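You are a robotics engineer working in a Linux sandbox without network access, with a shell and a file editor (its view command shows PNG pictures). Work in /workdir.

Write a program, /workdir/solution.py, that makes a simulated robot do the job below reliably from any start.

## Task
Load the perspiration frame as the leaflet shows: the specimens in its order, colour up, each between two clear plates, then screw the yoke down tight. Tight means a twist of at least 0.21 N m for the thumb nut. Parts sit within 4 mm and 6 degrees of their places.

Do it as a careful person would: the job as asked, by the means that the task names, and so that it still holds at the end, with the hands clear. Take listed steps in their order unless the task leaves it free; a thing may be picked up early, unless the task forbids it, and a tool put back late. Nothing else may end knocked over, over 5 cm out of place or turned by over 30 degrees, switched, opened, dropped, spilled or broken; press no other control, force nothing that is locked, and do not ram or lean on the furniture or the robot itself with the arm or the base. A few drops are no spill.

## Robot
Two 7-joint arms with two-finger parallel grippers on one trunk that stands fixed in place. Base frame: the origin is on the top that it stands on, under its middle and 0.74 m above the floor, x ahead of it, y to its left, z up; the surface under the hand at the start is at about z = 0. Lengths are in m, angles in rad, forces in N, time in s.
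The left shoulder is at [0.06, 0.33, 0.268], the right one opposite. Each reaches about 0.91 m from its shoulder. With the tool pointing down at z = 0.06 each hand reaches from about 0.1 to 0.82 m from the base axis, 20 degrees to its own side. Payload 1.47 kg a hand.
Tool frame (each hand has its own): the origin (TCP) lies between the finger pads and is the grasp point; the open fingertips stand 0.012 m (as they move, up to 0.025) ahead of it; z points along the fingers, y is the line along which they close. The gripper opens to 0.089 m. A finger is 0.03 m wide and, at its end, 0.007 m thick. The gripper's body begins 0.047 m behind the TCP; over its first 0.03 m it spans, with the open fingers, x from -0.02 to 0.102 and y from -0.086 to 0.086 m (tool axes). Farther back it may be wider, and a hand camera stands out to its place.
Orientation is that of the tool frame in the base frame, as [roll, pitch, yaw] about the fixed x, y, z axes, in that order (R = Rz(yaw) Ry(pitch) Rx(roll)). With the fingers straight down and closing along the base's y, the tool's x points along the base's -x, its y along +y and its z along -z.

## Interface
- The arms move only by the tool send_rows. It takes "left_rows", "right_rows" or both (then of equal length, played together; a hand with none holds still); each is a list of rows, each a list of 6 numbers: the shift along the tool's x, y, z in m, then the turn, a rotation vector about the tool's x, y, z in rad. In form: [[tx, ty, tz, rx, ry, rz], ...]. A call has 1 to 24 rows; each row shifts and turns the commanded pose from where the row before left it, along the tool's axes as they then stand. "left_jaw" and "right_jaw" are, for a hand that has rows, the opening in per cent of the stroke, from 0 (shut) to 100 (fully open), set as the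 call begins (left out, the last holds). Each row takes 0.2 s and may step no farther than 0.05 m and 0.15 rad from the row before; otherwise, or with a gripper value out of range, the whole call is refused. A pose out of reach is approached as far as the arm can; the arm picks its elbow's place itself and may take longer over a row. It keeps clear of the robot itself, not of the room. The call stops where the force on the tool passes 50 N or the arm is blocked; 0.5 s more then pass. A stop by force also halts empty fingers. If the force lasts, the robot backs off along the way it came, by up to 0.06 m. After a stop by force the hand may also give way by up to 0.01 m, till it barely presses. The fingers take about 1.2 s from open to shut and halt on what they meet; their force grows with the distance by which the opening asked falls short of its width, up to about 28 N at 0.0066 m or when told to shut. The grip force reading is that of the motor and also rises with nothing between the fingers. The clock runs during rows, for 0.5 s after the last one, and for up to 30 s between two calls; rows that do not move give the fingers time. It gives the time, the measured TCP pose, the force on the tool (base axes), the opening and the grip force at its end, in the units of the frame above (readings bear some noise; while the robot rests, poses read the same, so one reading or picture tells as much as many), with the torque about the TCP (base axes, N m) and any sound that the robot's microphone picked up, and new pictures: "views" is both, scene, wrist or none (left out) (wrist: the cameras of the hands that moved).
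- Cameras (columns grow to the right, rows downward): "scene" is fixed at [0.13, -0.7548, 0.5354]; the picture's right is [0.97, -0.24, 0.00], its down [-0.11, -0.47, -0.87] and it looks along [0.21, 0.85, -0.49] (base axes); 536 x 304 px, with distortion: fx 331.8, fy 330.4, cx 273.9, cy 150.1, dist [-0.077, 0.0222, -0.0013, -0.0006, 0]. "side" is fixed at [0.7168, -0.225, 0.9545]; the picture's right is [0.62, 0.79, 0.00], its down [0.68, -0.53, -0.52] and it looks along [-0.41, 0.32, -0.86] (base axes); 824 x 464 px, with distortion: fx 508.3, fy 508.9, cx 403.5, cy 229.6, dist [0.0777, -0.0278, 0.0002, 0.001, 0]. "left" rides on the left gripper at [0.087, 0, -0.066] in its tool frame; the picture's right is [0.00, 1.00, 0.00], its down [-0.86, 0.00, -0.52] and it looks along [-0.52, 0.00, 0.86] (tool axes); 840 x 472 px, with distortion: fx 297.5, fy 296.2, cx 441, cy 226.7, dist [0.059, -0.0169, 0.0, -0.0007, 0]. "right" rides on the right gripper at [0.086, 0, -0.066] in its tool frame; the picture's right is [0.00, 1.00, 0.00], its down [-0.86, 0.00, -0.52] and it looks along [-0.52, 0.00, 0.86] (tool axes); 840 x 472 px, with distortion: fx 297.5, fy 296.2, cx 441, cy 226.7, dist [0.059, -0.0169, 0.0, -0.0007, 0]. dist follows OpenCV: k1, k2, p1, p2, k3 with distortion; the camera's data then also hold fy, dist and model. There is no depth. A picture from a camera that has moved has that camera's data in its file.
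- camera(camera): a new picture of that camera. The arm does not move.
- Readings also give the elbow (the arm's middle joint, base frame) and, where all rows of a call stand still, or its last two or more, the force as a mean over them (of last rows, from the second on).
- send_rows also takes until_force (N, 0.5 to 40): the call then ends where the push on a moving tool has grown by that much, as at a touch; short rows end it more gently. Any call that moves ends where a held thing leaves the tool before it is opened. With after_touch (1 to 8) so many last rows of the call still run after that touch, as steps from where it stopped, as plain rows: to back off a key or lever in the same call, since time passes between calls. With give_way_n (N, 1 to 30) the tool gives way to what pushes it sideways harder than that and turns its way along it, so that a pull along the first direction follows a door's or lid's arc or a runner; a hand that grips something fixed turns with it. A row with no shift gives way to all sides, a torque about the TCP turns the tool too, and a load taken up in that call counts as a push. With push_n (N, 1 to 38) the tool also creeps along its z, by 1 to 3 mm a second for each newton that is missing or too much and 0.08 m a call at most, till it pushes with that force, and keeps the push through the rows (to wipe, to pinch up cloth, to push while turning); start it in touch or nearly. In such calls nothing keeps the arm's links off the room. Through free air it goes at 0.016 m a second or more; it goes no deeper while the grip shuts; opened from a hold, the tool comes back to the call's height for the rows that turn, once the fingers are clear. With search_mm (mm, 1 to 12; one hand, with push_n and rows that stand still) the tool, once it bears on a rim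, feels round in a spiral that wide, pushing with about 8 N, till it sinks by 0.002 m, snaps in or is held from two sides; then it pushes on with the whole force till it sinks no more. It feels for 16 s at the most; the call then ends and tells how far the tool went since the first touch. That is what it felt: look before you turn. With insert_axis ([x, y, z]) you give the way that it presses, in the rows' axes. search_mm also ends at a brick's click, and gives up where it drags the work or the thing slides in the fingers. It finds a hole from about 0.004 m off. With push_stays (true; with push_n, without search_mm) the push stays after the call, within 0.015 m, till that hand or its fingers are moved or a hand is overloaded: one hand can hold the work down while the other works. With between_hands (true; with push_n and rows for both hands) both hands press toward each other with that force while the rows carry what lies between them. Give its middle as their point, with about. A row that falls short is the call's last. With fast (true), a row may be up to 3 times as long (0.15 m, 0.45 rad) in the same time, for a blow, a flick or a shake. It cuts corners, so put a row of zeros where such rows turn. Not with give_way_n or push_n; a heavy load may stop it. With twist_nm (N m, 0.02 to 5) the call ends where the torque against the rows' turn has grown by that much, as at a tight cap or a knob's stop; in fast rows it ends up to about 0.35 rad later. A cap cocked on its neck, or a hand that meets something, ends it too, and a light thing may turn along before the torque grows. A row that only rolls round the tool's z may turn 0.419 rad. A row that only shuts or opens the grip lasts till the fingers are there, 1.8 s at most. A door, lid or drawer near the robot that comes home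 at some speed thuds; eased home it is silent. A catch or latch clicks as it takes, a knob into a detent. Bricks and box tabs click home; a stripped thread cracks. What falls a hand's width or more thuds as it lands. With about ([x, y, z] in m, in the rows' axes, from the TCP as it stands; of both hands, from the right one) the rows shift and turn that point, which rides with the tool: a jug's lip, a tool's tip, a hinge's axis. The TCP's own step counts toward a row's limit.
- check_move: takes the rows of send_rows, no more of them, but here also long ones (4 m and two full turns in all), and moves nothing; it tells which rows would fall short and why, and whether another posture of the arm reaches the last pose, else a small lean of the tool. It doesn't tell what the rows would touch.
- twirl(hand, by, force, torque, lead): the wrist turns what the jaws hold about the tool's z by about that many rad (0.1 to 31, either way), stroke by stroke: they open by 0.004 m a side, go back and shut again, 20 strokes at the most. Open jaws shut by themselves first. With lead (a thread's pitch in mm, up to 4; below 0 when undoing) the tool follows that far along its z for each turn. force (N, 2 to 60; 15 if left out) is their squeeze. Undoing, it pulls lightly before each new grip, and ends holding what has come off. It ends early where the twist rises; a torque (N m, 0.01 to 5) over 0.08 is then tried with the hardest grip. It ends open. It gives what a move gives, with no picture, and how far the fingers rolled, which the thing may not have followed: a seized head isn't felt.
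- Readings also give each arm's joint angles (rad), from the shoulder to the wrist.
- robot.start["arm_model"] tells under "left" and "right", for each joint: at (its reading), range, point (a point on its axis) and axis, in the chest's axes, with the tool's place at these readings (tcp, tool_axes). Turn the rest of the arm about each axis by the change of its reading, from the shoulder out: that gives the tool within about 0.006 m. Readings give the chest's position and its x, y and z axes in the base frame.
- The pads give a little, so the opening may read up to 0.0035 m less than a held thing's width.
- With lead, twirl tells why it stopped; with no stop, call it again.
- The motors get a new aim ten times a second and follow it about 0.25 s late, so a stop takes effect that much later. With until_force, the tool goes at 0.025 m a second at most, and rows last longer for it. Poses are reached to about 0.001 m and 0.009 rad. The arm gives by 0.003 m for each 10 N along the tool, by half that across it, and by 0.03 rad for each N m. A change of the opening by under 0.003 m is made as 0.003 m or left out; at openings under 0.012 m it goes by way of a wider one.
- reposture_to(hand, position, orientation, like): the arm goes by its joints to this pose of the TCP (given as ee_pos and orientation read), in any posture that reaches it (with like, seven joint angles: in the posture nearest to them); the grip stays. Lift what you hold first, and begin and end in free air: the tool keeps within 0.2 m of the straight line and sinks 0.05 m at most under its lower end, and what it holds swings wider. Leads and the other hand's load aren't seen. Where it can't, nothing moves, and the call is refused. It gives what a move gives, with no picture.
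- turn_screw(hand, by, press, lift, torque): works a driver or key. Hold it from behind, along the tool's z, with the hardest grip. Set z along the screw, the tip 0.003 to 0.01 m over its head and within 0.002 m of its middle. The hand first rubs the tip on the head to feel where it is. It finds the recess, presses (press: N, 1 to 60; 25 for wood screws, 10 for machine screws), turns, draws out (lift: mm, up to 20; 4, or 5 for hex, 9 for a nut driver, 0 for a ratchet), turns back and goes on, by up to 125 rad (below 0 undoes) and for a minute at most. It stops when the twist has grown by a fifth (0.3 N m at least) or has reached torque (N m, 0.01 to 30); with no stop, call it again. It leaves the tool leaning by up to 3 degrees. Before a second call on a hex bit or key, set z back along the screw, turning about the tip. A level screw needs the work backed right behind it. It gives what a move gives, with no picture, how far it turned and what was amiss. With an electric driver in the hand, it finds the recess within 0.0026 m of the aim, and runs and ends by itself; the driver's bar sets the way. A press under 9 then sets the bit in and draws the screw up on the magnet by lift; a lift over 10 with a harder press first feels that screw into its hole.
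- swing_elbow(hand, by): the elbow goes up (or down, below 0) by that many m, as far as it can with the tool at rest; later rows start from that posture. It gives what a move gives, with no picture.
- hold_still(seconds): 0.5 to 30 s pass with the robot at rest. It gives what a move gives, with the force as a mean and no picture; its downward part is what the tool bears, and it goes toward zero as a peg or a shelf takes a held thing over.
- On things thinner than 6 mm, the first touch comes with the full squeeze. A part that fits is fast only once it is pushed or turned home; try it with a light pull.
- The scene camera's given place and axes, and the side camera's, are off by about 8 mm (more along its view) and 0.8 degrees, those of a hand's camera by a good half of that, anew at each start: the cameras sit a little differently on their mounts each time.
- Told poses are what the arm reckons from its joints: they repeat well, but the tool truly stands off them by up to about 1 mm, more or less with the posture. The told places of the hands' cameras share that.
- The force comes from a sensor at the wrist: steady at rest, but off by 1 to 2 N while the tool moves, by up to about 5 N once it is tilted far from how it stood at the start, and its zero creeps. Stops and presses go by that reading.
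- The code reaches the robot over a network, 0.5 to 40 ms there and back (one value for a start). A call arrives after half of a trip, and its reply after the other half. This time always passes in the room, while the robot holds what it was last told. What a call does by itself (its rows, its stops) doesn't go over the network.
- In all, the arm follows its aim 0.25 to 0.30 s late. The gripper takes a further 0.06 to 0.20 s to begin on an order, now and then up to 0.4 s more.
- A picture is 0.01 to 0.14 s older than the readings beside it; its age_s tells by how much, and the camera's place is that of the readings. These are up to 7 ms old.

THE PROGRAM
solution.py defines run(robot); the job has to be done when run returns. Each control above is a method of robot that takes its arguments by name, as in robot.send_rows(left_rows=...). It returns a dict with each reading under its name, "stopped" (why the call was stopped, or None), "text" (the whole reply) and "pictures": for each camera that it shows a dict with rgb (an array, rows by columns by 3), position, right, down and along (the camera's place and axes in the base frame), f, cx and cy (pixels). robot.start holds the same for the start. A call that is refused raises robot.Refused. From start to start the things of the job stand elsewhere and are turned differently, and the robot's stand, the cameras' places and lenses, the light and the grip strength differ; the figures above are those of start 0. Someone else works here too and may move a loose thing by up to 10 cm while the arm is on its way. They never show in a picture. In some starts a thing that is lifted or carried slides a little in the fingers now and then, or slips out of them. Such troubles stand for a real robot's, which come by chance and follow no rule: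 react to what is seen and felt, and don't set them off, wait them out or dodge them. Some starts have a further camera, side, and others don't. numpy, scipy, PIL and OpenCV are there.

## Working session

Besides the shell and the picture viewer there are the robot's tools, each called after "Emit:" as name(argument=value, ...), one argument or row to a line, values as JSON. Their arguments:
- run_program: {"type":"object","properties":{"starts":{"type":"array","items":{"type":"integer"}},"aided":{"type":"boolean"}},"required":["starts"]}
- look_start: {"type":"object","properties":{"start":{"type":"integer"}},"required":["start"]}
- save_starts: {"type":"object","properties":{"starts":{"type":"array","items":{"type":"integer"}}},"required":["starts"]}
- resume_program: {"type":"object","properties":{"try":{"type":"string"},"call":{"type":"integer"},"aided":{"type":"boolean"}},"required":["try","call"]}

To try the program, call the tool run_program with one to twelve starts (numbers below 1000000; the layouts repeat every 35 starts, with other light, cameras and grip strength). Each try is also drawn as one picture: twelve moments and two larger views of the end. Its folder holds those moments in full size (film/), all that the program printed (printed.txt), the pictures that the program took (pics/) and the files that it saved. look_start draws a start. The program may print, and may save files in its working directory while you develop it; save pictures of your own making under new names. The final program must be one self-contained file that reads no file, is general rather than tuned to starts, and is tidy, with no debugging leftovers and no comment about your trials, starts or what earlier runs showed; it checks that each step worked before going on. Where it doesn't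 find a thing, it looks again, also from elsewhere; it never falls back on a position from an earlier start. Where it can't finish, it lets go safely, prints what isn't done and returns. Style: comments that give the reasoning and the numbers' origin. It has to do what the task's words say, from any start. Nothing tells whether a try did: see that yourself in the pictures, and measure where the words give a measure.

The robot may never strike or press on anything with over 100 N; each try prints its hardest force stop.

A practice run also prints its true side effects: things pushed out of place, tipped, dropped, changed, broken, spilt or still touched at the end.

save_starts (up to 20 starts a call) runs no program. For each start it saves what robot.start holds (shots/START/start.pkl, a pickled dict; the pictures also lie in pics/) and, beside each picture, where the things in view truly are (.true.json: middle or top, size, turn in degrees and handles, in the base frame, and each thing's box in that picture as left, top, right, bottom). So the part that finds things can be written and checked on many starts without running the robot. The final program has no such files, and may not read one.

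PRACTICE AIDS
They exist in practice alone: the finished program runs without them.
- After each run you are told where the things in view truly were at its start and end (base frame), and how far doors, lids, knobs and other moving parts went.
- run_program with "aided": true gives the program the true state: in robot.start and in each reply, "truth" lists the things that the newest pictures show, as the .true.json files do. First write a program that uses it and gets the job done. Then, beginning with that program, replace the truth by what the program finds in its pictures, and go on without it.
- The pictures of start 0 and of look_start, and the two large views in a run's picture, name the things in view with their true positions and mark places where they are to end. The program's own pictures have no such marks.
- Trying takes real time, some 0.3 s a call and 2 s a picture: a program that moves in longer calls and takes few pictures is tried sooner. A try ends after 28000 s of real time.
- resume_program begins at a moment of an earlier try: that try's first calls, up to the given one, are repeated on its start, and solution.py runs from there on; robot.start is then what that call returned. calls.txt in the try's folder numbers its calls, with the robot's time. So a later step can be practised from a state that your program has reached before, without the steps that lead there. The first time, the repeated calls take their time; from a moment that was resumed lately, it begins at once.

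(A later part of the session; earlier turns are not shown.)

```bash
cd /workdir; wc -l dev/p*.py; cp -r dev /tmp/dev_bak_7; cat dev/p1_core.py
```

```text
   661 dev/p1_core.py
    71 dev/p2a_view.py
   269 dev/p2b_find.py
   158 dev/p2c_fit.py
   117 dev/p2d_fallen.py
   984 dev/p3_job.py
  2260 total
"""Load a perspiration frame as its leaflet shows and screw the yoke down.

The hand cameras find the parts and read the leaflet. Each part is pinched across its width,
measured again in the fingers just above the frame, and lowered until it is felt to seat.
Lengths are in m, angles in rad, forces in N; poses are 4 x 4 matrices in the base frame.
"""
import contextlib
import copy
import itertools
from dataclasses import dataclass

import cv2
import numpy as np
from scipy.optimize import least_squares
from scipy.spatial.transform import Rotation

# ----------------------------------------------------------------------------------------------
# The kit's dimensions. A part's origin is the middle of its underside, its x runs along it.
# ----------------------------------------------------------------------------------------------
RACK_TOP = 0.012                       # rails on which plates and specimens wait
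STUD_X, STUD_TOP = 0.0625, 0.090       # the two studs; a plate has 1 mm of play at each
PIN_X, PIN_Y, PIN_TOP = 0.040, 0.0325, 0.060     # the four guide pins, with as much play
LEAFLET_WIDTH, LEAFLET_HEIGHT = 0.42, 0.265
LEAFLET_LEAN = np.radians(30)          # backward from its foot edge
WALL = 0.23                            # behind that edge: its 0.19 m stand and the top's rim


@dataclass(frozen=True)
class Kind:
    name: str
    length: float
    width: float
    thickness: float        # up to the face whose outline is seen
    rest: float             # the height of its underside where it waits
    hue: float = None       # in degrees, against the grey top; None for bare metal
    chamfer: float = 0.0007


FRAME = Kind("frame", 0.170, 0.090, 0.014, 0.0)
PLATE = Kind("clear plate", 0.115, 0.058, 0.005, RACK_TOP, 190, 0.0004)
SPECIMENS = [Kind(f"{colour} specimen", 0.100, 0.040, 0.0024, RACK_TOP, angle, 0.0)
             for colour, angle in (("red", 1), ("yellow", 51), ("green", 130), ("blue", 226))]
BACK = Kind("specimen's back", 0.100, 0.040, 0.0024, 0.0, 45, 0.0)
PRESSURE_PLATE = Kind("pressure plate", 0.115, 0.058, 0.006, RACK_TOP, None, 0.0004)
YOKE = Kind("yoke", 0.158, 0.026, 0.008, 0.0, 207, 0.0004)
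NUT = Kind("thumb nut", 0.030, 0.030, 0.016, 0.0, 48)
KIT = {FRAME: 1, PLATE: 5, **dict.fromkeys(SPECIMENS, 1), PRESSURE_PLATE: 1, YOKE: 1, NUT: 2}
BOSS_X, BOSS_TOP = 0.033, 0.022        # the pressure plate's two black spring bosses
NUT_BORE, YOKE_BORE = 0.0085, 0.010
PITCH, LEAD_IN = 0.00125, 0.004        # M8; a nut sinks that far before its thread bears
NUT_HUB = 0.005                        # the height of the boss under a nut's knurled head

# The robot's figures, from its data sheet.
STROKE = 0.0889
ROW_STEP, ROW_TURN, MAX_ROWS = 0.045, 0.135, 24     # a tenth under the limits of a row
STILL = [0.0] * 6
TRAVEL_Z = 0.14                        # fingertips and load then pass 25 mm over the studs
OVER = 1.9                             # the forearm's roll from which the wrist is turned over
RISKY = 50                             # the cost of a way that is only a last resort


class Trouble(Exception):
    """A step that could not be done."""


class NoWay(Trouble):
    """An arm can't get to a pose."""


class Missing(Trouble):
    """Something that the job needs is nowhere to be seen."""


class Dropped(Trouble):
    """The fingers have lost their part."""


# ----------------------------------------------------------------------------------------------
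# Poses
# ----------------------------------------------------------------------------------------------
def rotation(vector):
    return cv2.Rodrigues(np.asarray(vector, float))[0]


def rotation_vector(matrix):
    return Rotation.from_matrix(matrix).as_rotvec()


def make_pose(position=(0, 0, 0), matrix=None):
    pose = np.eye(4)
    pose[:3, 3] = position
    if matrix is not None:
        pose[:3, :3] = matrix
    return pose


def flat_pose(x, y, z, yaw):
    return make_pose((x, y, z), rotation((0, 0, yaw)))


def nudge(change):
    """The pose of a small shift (first three numbers) and turn (last three)."""
    return make_pose(change[:3], rotation(change[3:6]))


def inverse(pose):
    return make_pose(-pose[:3, :3].T @ pose[:3, 3], pose[:3, :3].T)


def apply(pose, points):
    return np.asarray(points) @ pose[:3, :3].T + pose[:3, 3]


def shifted(pose, x=0.0, y=0.0, z=0.0):
    return make_pose(pose[:3, 3] + (x, y, z), pose[:3, :3])


def at_height(pose, z):
    return shifted(pose, z=z - pose[2, 3])


def heading(pose):
    """The yaw of a part, or of a hand (the way its camera faces), read from the y axis."""
    return np.arctan2(-pose[0, 1], pose[1, 1])


def direction(angle):
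    return np.array([np.cos(angle), np.sin(angle)])


def corners(length, width, low, high):
    return np.array(list(itertools.product((length / 2, -length / 2), (width / 2, -width / 2),
                                           (low, high))))


def wrap(angle):
    return (angle + np.pi) % (2 * np.pi) - np.pi


FINGERS_DOWN = make_pose(matrix=np.diag([-1.0, 1.0, -1.0]))


def hand_pose(x, y, z, yaw, lean=0.0):
    """Fingers down, the camera facing along yaw; a lean swings the fingertips that way."""
    return flat_pose(x, y, z, yaw) @ nudge((0, 0, 0, 0, -lean, 0)) @ FINGERS_DOWN


def between(start, end, step, turn):
    """Poses at even steps along the straight way from start (left out) to end."""
    shift = end[:3, 3] - start[:3, 3]
    swing = rotation_vector(start[:3, :3].T @ end[:3, :3])
    count = max(1, int(np.ceil(max(np.linalg.norm(shift) / step, np.linalg.norm(swing) / turn))))
    return [make_pose(start[:3, 3] + shift * k, start[:3, :3] @ rotation(swing * k))
            for k in np.arange(1, count + 1) / count]


def subdivide(start, poses, step, turn):
    return [p for a, b in zip([start] + poses, poses) for p in between(a, b, step, turn)]


def as_rows(start, poses):
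    steps = [inverse(a) @ b for a, b in zip([start] + poses, poses)]
    return [s[:3, 3].tolist() + rotation_vector(s[:3, :3]).tolist() for s in steps]


def fingertip(gap):
    """How far the fingertips stand ahead of the TCP. They ride on 55 mm links, which gives
    the data sheet's 12 mm when open and its 25 mm at the most."""
    across = 0.0355 - (STROKE - gap) / 2
    return np.sqrt(0.055 ** 2 - across ** 2) - 0.030


def hand_balls(tool, gap, load=None):
    """Balls (x, y, z, radius) that cover the hand with its camera, and the ends of a load."""
    balls = [(0, 0, -0.11, 0.05), (0, 0, -0.07, 0.035), (0.087, 0, -0.074, 0.024),
             (0.062, 0, -0.105, 0.022), (-0.052, 0, -0.09, 0.025)]
    for side in (1, -1):
        balls += [(0, side * (gap / 2 + 0.006), 0.004, 0.017),
                  (0, side * (gap / 2 + 0.014), -0.03, 0.022),
                  (0, side * (gap / 2 + 0.016), -0.06, 0.026)]
        if load:
            balls.append((side * (load.length - load.width) / 2, 0, 0.02, load.width / 2))
    balls = np.array(balls)
    return np.c_[apply(tool, balls[:, :3]), balls[:, 3]]


# ----------------------------------------------------------------------------------------------
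# One arm: its readings, its kinematics and its plain moves
# ----------------------------------------------------------------------------------------------
class Arm:
    def __init__(self, robot, readings, side):
        self.robot, self.readings, self.side = robot, readings, side
        self.outward = 1 if side == "left" else -1
        model = robot.start["arm_model"][side]
        chest = make_pose(robot.start["chest position"], np.array(robot.start["chest axes"]).T)
        self.points = apply(chest, model["point"])
        self.axes = np.array(model["axis"]) @ chest[:3, :3].T
        self.axes /= np.linalg.norm(self.axes, axis=1, keepdims=True)
        self.zero = np.array(model["at"])
        self.tool = chest @ make_pose(model["tcp"], np.array(model["tool_axes"]).T)
        self.low, self.high = np.array(model["range"]).T
        self.shoulder = self.points[0]
        picture = robot.start["pictures"][side]
        axes = np.array([picture[name] for name in ("right", "down", "along")]).T
        camera = make_pose(picture["position"], Rotation.from_matrix(axes).as_matrix())
        self.mount = inverse(self.pose) @ camera     # as told; calibrating corrects it
        self.calibrated = False
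        self.cast = np.zeros(3)                      # the camera's tint on the grey top
        self.shade = None                            # and how bright that is to it
        self.load = None                             # the kind of part in the fingers,
        self.grip = None                             # its pose in the tool's axes,
        self.span = None                             # and how wide it is between them
        self.target = self.pose                      # where the next rows will start from

    @property
    def pose(self):
        turn = Rotation.from_euler("xyz", self.readings[self.side + "_orientation"])
        return make_pose(self.readings[self.side + "_ee_pos"], turn.as_matrix())

    @property
    def joints(self):
        return np.array(self.readings[self.side + "_joint angles"])

    @property
    def wrist_over(self):
        return abs(self.joints[4]) > OVER

    @property
    def gap(self):
        return self.readings[self.side + "_finger_gap"]

    @property
    def force(self):
        return np.array(self.readings[self.side + "_ft_force"])

    @property
    def torque(self):
        return np.array(self.readings[self.side + "_torque"])

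    def polar(self, point):
        """Distance and bearing of a point from the shoulder's upright axis."""
        x, y = point[:2] - self.shoulder[:2]
        return np.hypot(x, y), np.arctan2(y, x)

    def around(self, radius, bearing):
        return self.shoulder[:2] + radius * direction(bearing)

    def with_eye_at(self, eye, yaw, lean):
        """The pose of the hand that has its camera at a place."""
        tool = hand_pose(0, 0, 0, yaw, lean)
        return shifted(tool, *(eye - (tool @ self.mount)[:3, 3]))

    def forward(self, joints):
        """The joints' points and axes, and the tool's pose, at these joint angles."""
        turn, shift = np.eye(3), np.zeros(3)
        points, axes = np.empty((7, 3)), np.empty((7, 3))
        for i, angle in enumerate(joints - self.zero):
            points[i], axes[i] = turn @ self.points[i] + shift, turn @ self.axes[i]
            turn = turn @ rotation(self.axes[i] * angle)
            shift = points[i] - turn @ self.points[i]
        return points, axes, make_pose(shift, turn) @ self.tool

    def solve(self, pose, joints, rounds=12, locked=None):
        """Joint angles near the given ones that reach the pose (damped least squares), or None.
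        One joint may be locked."""
        joints, free = np.array(joints, float), np.arange(7) != locked
        for _ in range(rounds):
            points, axes, tool = self.forward(joints)
            miss = np.r_[pose[:3, 3] - tool[:3, 3],
                         0.3 * rotation_vector(pose[:3, :3] @ tool[:3, :3].T)]
            if np.linalg.norm(miss) < 0.001:
                return joints
            jacobian = np.vstack([np.cross(axes, tool[:3, 3] - points).T, 0.3 * axes.T]) * free
            step = jacobian.T @ np.linalg.solve(jacobian @ jacobian.T + 1e-4 * np.eye(6), miss)
            joints += step / max(1.0, np.abs(step).max() / 0.4)
        return None

    def follow(self, joints, poses):
        """The postures that the arm takes along a string of poses, or None. With a joint at the
        end of its range the robot may stand still or throw its elbow about, so that won't do."""
        postures, least = [], min(0.04, self.slack(joints) - 0.005)
        for pose in subdivide(self.forward(joints)[2], poses, 0.04, 0.3):
            joints = self.solve(pose, joints)
            if joints is None or self.slack(joints) < least:
                return None
            postures.append(joints)
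        return postures

    def slack(self, joints):
        """How far the joint nearest to an end of its range is from it."""
        return min((joints - self.low).min(), (self.high - joints).min())

    def postures(self, pose):
        """Postures that reach a pose, told apart by the forearm's roll: the wrist plain, with
        the elbow upright or swung to either side, or the wrist turned over, which lets the
        hand come close to its own column."""
        radius, bearing = self.polar(pose[:3, 3])
        stretch = np.interp(radius, (0.2, 0.7), (0.0, 1.0))
        seeds = [(-0.5 * roll, 1.8 * stretch - 0.6, roll, 2.8 - 2.2 * stretch, roll, 0.9, 0.0)
                 for roll in (0.0, 0.4, -0.4, 0.9, -0.9)]
        seeds += [(side * 1.3, -0.4, -side * 1.3, 2.8, side * roll, -0.7, 0.0)
                  for roll in (2.6, 2.3) for side in (1, -1) if radius < 0.32]
        found = []
        for seed in np.array(seeds):
            seed[0] -= self.outward * bearing
            points, axes, tool = self.forward(seed)
            seed[6] = wrap(heading(pose) - heading(tool)) * np.sign(axes[6, 2])
            joints = self.solve(pose, seed, rounds=30, locked=4)
            if joints is None:
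                continue
            joints[[0, 2, 6]] = wrap(joints[[0, 2, 6]])
            if self.slack(joints) > 0.05 and all(np.abs(joints - f).max() > 0.1 for f in found):
                found.append(joints)
        return found

    def through(self, poses):
        """Strings of postures along the poses, spreading from the one nearest to the column,
        where the choice is narrowest."""
        first = int(np.argmin([self.polar(p[:3, 3])[0] + 0.1 * p[2, 3] for p in poses]))
        for joints in self.postures(poses[first]):
            back, on = self.follow(joints, poses[first::-1]), self.follow(joints, poses[first:])
            if back and on:
                yield back[::-1] + on

    def balls(self, joints, gap):
        """Balls that cover the links, and those that cover the hand."""
        points, axes, tool = self.forward(joints)
        elbow, wrist, flange = points[3], points[4], points[6]
        forearm = wrist - 0.26 * axes[4] * np.sign(axes[4] @ (wrist - elbow))
        chain = [((self.shoulder + points[2]) / 2, 0.07), (points[2], 0.07), (elbow, 0.085),
                 (forearm, 0.06), ((2 * forearm + wrist) / 3, 0.055),
                 ((forearm + 2 * wrist) / 3, 0.055), (wrist, 0.07),
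                 (flange - 0.08 * tool[:3, 2], 0.05), (flange, 0.045)]
        return np.array([np.r_[p, r] for p, r in chain]), hand_balls(tool, gap, self.load)

    def call(self, control, **arguments):
        """Give an order, keep its readings and return why it stopped, if it did."""
        reply = getattr(self.robot, control)(**arguments)
        self.readings.update(reply)
        if reply["stopped"] or control != "send_rows" or "push_n" in arguments:
< truncated lines 349-405 >
                            torque=torque)
        return "torque asked" in (stopped or "")

    def swing_to(self, joints):
        """Go to a posture by the joints. The robot refuses a swing that takes the tool 0.2 m off
        the straight line, so a wide one is made in parts."""
        change = np.abs(joints - self.joints)
        parts = int(change.max() > 0.03) + int(change[:6].max() / 0.9)
        for posture in np.linspace(self.joints, joints, parts + 1)[1:]:
            pose = self.forward(posture)[2]
            angles = Rotation.from_matrix(pose[:3, :3]).as_euler("xyz")
            stopped = self.call("reposture_to", hand=self.side, position=pose[:3, 3].tolist(),
                                orientation=angles.tolist(), like=posture.tolist())
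            if stopped:
                raise Trouble(stopped)

    def accepts(self, poses):
        """Whether the robot's own check finds the whole way in reach and clear of itself."""
        rows = as_rows(self.pose, poses)
        reply = self.robot.check_move(**{self.side + "_rows": rows})
        return "fall short" not in reply["text"]


# ----------------------------------------------------------------------------------------------
# Finding ways that keep clear of the room
# ----------------------------------------------------------------------------------------------
def rod_clearance(balls, start, end, radius):
    start, along = np.asarray(start, float), np.subtract(end, start)
    share = np.clip((balls[:, :3] - start) @ along / (along @ along), 0, 1)
    distance = np.linalg.norm(balls[:, :3] - start - share[:, None] * along, axis=1)
    return (distance - balls[:, 3] - radius).min()


class Pilot:
    """Plans the arms' ways. The robot keeps clear of itself, but knows nothing of the room."""

    def __init__(self, robot):
        self.robot = robot
        readings = dict(robot.start)
        self.arms = [Arm(robot, readings, side) for side in ("left", "right")]
        self.leaflet = None     # origin in the middle of its foot edge, x pointing behind it
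        self.wall = None        # its distance from that edge

    def set_room(self, leaflet):
        """The wall can't be nearer to a shoulder than the 0.13 m that its arm takes up."""
        self.leaflet = leaflet
        shoulders = apply(inverse(leaflet), [arm.shoulder for arm in self.arms])
        self.wall = max(WALL, shoulders[:, 0].max() + 0.13)

    def other(self, arm):
        return self.arms[arm is self.arms[0]]

    def room_clearance(self, links, hand):
        """The least distance of the arm from the top, the leaflet and the wall behind that."""
        least = (links[:, 2] - links[:, 3]).min()
        if self.leaflet is not None:
            balls = np.vstack([links, hand])
            x, y, z = apply(inverse(self.leaflet), balls[:, :3]).T
            before = z * np.sin(LEAFLET_LEAN) - x * np.cos(LEAFLET_LEAN)
            outside = np.maximum.reduce([before, z - LEAFLET_HEIGHT, -x])
            beside = np.abs(y) - LEAFLET_WIDTH / 2
            wedge = np.hypot(np.maximum(outside, 0), np.maximum(beside, 0))
            least = min(least, (wedge - balls[:, 3]).min(), (self.wall - x - balls[:, 3]).min())
        return least

    def own_clearance(self, arm, links, hand, other):
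        """A rough measure of the room that the robot's own check will find: from the arm's
        column, the mast between the arms, and the other arm with its column."""
        column = rod_clearance(hand, np.r_[arm.shoulder[:2], 0], arm.shoulder, 0.066)
        folded = np.linalg.norm(links[6, :3] - arm.shoulder) - 0.138
        balls = np.vstack([links, hand])
        mast = rod_clearance(balls, (0, 0, 0), (-0.1, 0, 0.9), 0.05)
        shoulder = self.other(arm).shoulder
        apart = np.linalg.norm(balls[:, None, :3] - other[:, :3], axis=2) - other[:, 3]
        return min(column, folded, mast, (apart.min(1) - balls[:, 3]).min() - 0.01,
                   rod_clearance(balls, np.r_[shoulder[:2], 0], shoulder, 0.07))

    def crowding(self, arm, postures, gap, alone=False):
        """What it costs that these postures come close to something; infinite if they meet it."""
        room = own = np.inf
        other = np.vstack(self.other(arm).balls(self.other(arm).joints, STROKE))
        other = other[:1] if alone else other
        for joints in postures:
            links, hand = arm.balls(joints, gap)
            room = min(room, self.room_clearance(links, hand))
            own = min(own, self.own_clearance(arm, links, hand, other))
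        if room < 0.002 or own < -0.02:
            return np.inf
        return 60 * max(0, 0.025 - room) + 100 * max(0, 0.01 - own)

    def judge(self, arm, postures, gap, alone=False):
        """How awkward it is to go through these postures by rows; infinite if they won't do.
        An elbow that is swung far to the side brings the forearm down on the shoulder. And there
        is no telling the robot's way where the wrist turns over, or where the upper arm comes
        upright with the elbow swung or the wrist turned over."""
        if postures is None:
            return np.inf
        _, lean, spin, _, roll, _, _ = np.array(postures).T
        swung, over = np.abs(np.sin(lean) * np.sin(spin)).max(), np.abs(roll) > OVER
        risky = (swung > 0.8 or np.abs(spin).max() > 1.8 or (np.abs(np.diff(spin)) > 0.4).any()
                 or over.any() and not (over & (lean < -0.12)).all())
        slack = min(arm.slack(q) for q in postures)
        return (RISKY * risky + 2 * over.any() + 15 * max(0, 0.3 - slack) ** 1.5
                + 10 * max(0, swung - 0.6) + self.crowding(arm, postures, gap, alone))

    def routes(self, arm, goal):
        """Ways to a goal: low or over the leaflet, straight or round the shoulder, and with
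        the wrist turning either way."""
        start = arm.pose
        turn = wrap(heading(goal) - heading(start))
        (r0, a0), (r1, a1) = arm.polar(start[:3, 3]), arm.polar(goal[:3, 3])
        upright = [rotation((0, 0, -heading(p))) @ p[:3, :3] for p in (start, goal)]
        tilt = rotation_vector(upright[0].T @ upright[1])
        for floor in (TRAVEL_Z, 0.22, 0.34):
            z0, z1 = max(floor, start[2, 3]), max(floor, goal[2, 3])
            for swing, bent in itertools.product((turn, turn - np.copysign(2 * np.pi, turn)),
                                                 (False, True)):
                route = [at_height(start, z0)]
                for k in np.arange(1, 7) / 6:
                    place = start[:2, 3] + k * (goal[:2, 3] - start[:2, 3])
                    if bent:
                        radius = max(r0 + k * (r1 - r0), 0.24 if k < 1 else 0)
                        place = arm.around(radius, a0 + k * (a1 - a0))
                    matrix = (rotation((0, 0, heading(start) + k * swing)) @ upright[0]
                              @ rotation(k * tilt))
                    route.append(make_pose(np.r_[place, z0 + k * (z1 - z0)], matrix))
                yield floor, route + [goal]

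    def by_rows(self, arm, options, gap):
        """The best way to the first pose of an option without a change of posture: the option,
        the route, and how awkward the rest of the option is then."""
        ranked = []
        for index, poses in enumerate(options):
            lowest = np.inf
            for floor, route in self.routes(arm, poses[0]):
                if floor > lowest:
                    break
                there = arm.follow(arm.joints, route)
                work = self.judge(arm, there and arm.follow(there[-1], poses), gap)
                way = self.judge(arm, there, gap) if work < np.inf else np.inf
                if way < np.inf:
                    travel = np.abs(np.diff([arm.joints] + there, axis=0)).sum()
                    ranked.append((work + 0.5 * way + 0.1 * travel + 0.05 * index, index, route,
                                   work + RISKY * (way >= RISKY)))
                if way < 1:
                    lowest = floor
        for _, index, route, work in sorted(ranked, key=lambda entry: entry[0])[:6]:
            if arm.accepts(route + options[index][1:]):
                return index, route, work
        return None, None, np.inf

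    def stages(self, arm, pose):
        """Free places near the arm's column, where it can change its posture."""
        bearing = arm.polar(pose[:3, 3])[1]
        for aside in (0.0, 0.5, -0.5, 1.0, -1.0):
            place = arm.around(0.27, bearing + aside)
            yield hand_pose(*place, 0.23, heading(pose) + aside)

    def new_postures(self, arm, options, gap):
        """Postures at a stage from which an option can be done, the best first, each with how
        awkward the option is then. For a small change the hand can stay where it is. With a load
        it has to stay level, so the wrist can't turn over."""
        ranked, here = [], at_height(arm.pose, max(arm.pose[2, 3], 0.2))
        for index, poses in enumerate(options):
            lift = at_height(poses[0], max(poses[0][2, 3], TRAVEL_Z))
            for postures in arm.through(poses):
                work = self.judge(arm, postures, gap)
                if work >= RISKY or arm.load and abs(postures[0][4] - arm.joints[4]) > 1.4:
                    continue
                for number, stage in enumerate([here, *self.stages(arm, poses[0])]):
                    back = arm.follow(postures[0], [lift, stage])
                    way = self.judge(arm, back, gap)
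                    change = np.abs(back[-1] - arm.joints)[:6] if back else None
                    if way < RISKY and (stage is not here or change.max() < 0.9):
                        ranked.append((work + 0.5 * way + 0.1 * change.sum() + 0.3 * number
                                       + 0.05 * index, stage, back[-1], work))
                        break
        distinct_ones = []
        for _, stage, joints, work in sorted(ranked, key=lambda entry: entry[0]):
            if all(np.abs(joints - other).max() > 0.5 for _, other, _ in distinct_ones):
                distinct_ones.append((stage, joints, work))
        return distinct_ones

    def in_reach(self, arm, options, gap):
        """Whether some posture does one of the options, wherever the other arm is now."""
        return any(self.judge(arm, postures, gap, alone=True) < RISKY
                   for poses in options for postures in arm.through(poses))

    def swings(self, arm, stage, joints):
        """Strings of postures that lead to one at a stage: straight; by turning the whole arm
        to where there is more room, and by way of the plainest posture there; high up; or with
        the upper arm upright, where the shoulder's first and third joints undo each other."""
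        yield [joints]
        now, then = (arm.polar(pose[:3, 3])[1] for pose in (arm.pose, stage))
        for bearing in sorted((now, then, 0, 0.6, -0.6), key=lambda b: abs(b - now) + abs(b - then)):
            first, last = (q + arm.outward * (at - bearing) * np.eye(7)[0]
                           for q, at in ((arm.joints, now), (joints, then)))
            plain = arm.postures(hand_pose(*arm.around(0.27, bearing), 0.23, bearing))[0]
            plain[6] = (first[6] + last[6]) / 2
            yield [first, plain, last, joints]
        ends = arm.joints, joints
        yield [np.r_[q[:3], 1.9, q[4:]] for q in ends] + [joints]
        yield [np.r_[q[0], 0, q[2], 1.9, 0, np.pi - 1.9, q[6]] for q in ends] + [joints]

    def change_posture(self, arm, stage, joints, gap):
        """Swing by the joints to a posture at a stage, from a stage, if that is clear."""
        near = [[s] for s in self.stages(arm, make_pose(stage[:3, 3], arm.pose[:3, :3]))]
        near += [[s] for s in self.stages(arm, arm.pose)]
        stays = np.linalg.norm((stage - arm.pose)[:2, 3]) < 0.005
        route = [stage] if stays else self.by_rows(arm, near, gap)[1]
        self.run(arm, route or [at_height(arm.pose, max(arm.pose[2, 3], 0.23))])
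        for way in self.swings(arm, stage, joints):
            swing = np.vstack([np.linspace(a, b, 12) for a, b in zip([arm.joints] + way, way)])
            tools = np.array([arm.forward(posture)[2] for posture in swing])
            level = not arm.load or tools[:, 2, 2].max() < -np.cos(0.5)
            if (level and tools[:, 2, 3].min() > TRAVEL_Z + 0.03 and min(map(arm.slack, way)) > 0
                    and self.crowding(arm, swing, gap) < 1.3):
                with contextlib.suppress(self.robot.Refused):
                    for posture in way:
                        arm.swing_to(posture)
                return
        log('  NOTE no swing', arm.joints)  #DBG

    @staticmethod
    def run(arm, route, **options):
        """Follow a route. An arm that meets something on it goes back a hand's width."""
        passed = [arm.pose] + subdivide(arm.pose, route, ROW_STEP, ROW_TURN)
        stopped = arm.move(route, **options)
        if stopped:
            here = np.argmin([np.linalg.norm(pose - arm.pose) for pose in passed])
            arm.move(passed[max(0, here - 2):here + 1][::-1])
            raise Trouble(stopped)

    def go(self, arm, options, gap=None):
        """Bring the hand to the first pose of one of the options (each a list of poses), such
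        that the rest can follow in straight lines. Returns which option it took."""
        width = arm.gap if gap is None else gap
        index, route, work = self.by_rows(arm, options, width)
        for stage, joints, better in self.new_postures(arm, options, width)[:5] if work > 1 else []:
            if work > 1 and better < work - 0.6:
                log('  reposture', arm.side, joints, round(work, 1), round(better, 1))  #DBG
                self.change_posture(arm, stage, joints, width)
                index, route, work = self.by_rows(arm, options, width)
        if route is None:
            raise NoWay(f"the {arm.side} hand finds no way there")
        self.run(arm, route, gap=gap)
        return index

    def park(self, arm):
        """Take an arm off to its own side, so far that its elbow leaves the middle free or,
        where a wall is there, up along the wall."""
        for far, aside, z in ((0.53, 1.0, 0.28), (0.36, 0.9, 0.24), (0.42, 0.0, 0.46)):
            place = arm.around(far, arm.outward * aside)
            if np.linalg.norm(arm.pose[:3, 3] - np.r_[place, z]) < 0.02:
                return
            with contextlib.suppress(NoWay):
                self.go(arm, [[hand_pose(*place, z, arm.outward * aside + turn)]
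                              for turn in (0, 0.8, -0.8, 1.6, -1.6)])
                for plain in arm.postures(arm.pose)[:1]:
                    plain[6] = arm.joints[6]
                    elbows = [arm.forward(joints)[0][3] for joints in (arm.joints, plain)]
                    if arm.outward * (elbows[1] - elbows[0])[1] > 0.02:
                        self.change_posture(arm, arm.pose, plain, arm.gap)
                return
```

```bash
cd /workdir; sed -n 345,408p dev/p1_core.py
```

```text
    def send(self, rows, gap=None, **options):
        if gap is not None:
            options[self.side + "_jaw"] = float(np.clip(100 * gap / STROKE, 0, 100))
        for first in range(0, len(rows), MAX_ROWS):
            options[self.side + "_rows"] = rows[first:first + MAX_ROWS]
            stopped = self.call("send_rows", **options)
            if stopped:
                return stopped
        return None

    def move(self, poses, step=ROW_STEP, **options):
        """Go straight from pose to pose. The arm follows 0.3 s late and pictures are up to
        0.14 s old, so two still rows end the move."""
        start = self.target
        rows = as_rows(start, subdivide(start, poses, step, ROW_TURN))
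        guess = self.follow(self.joints, poses); q0 = self.joints  #DBG
        stopped = self.send(rows + [STILL] * 2, **options)
        if guess and not stopped and np.linalg.norm(self.forward(guess[-1])[0][3] - self.forward(self.joints)[0][3]) > 0.04: log('  IK', self.side, len(rows), q0, guess[-1], self.joints)  #DBG
        if not stopped:
            # Rows go on from the commanded pose, round which the joints stick by half a
            # millimetre. Over short moves the readings are averaged to know that pose.
            miss = inverse(poses[-1]) @ self.pose
            miss = np.r_[miss[:3, 3], rotation_vector(miss[:3, :3])]
            way = np.linalg.norm(self.pose[:3, 3] - start[:3, 3]) + 10 * np.linalg.norm(miss[:3])
            self.target = poses[-1] @ nudge(min(1, 0.15 + way / 0.04) * miss)
            if np.linalg.norm(miss[:3]) > 0.007:        # more than it gives under a touch
                raise NoWay(f"the {self.side} hand falls short")
        return stopped

    def feel_down(self, goal, step, up=(0, 0, 1)):
        """Go down to a pose, or until something is touched; returns whether it was. The force
        reads up to 2 N off in motion, so a touch counts when a second try gets no farther."""
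        height = lambda: (self.pose - goal)[:3, 3] @ up
        for _ in range(5):
            before = height()
            line = [shifted(goal, *np.multiply(up, max(before - 0.0005, 0))), goal]
            if not self.move(line, step=step, until_force=3.5):
                return False
            if height() > before - 0.0006:
                break
        return True

    def set_gap(self, gap):
        return self.send([STILL], gap=gap)

    def holds(self):
        """The pads give a little, so the opening may read 3.5 mm under a part's width."""
        return self.gap > self.span - 0.0045

    def twirl(self, angle, torque):
        """Screw on what is between the fingers. Returns whether the twist rose to torque."""
        stopped = self.call("twirl", hand=self.side, by=float(angle), lead=1000 * PITCH,
                            torque=torque)
        return "torque asked" in (stopped or "")

    def swing_to(self, joints):
        """Go to a posture by the joints. The robot refuses a swing that takes the tool 0.2 m off
        the straight line, so a wide one is made in parts."""
        change = np.abs(joints - self.joints)
        parts = int(change.max() > 0.03) + int(change[:6].max() / 0.9)
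        for posture in np.linspace(self.joints, joints, parts + 1)[1:]:
            pose = self.forward(posture)[2]
            angles = Rotation.from_matrix(pose[:3, :3]).as_euler("xyz")
```

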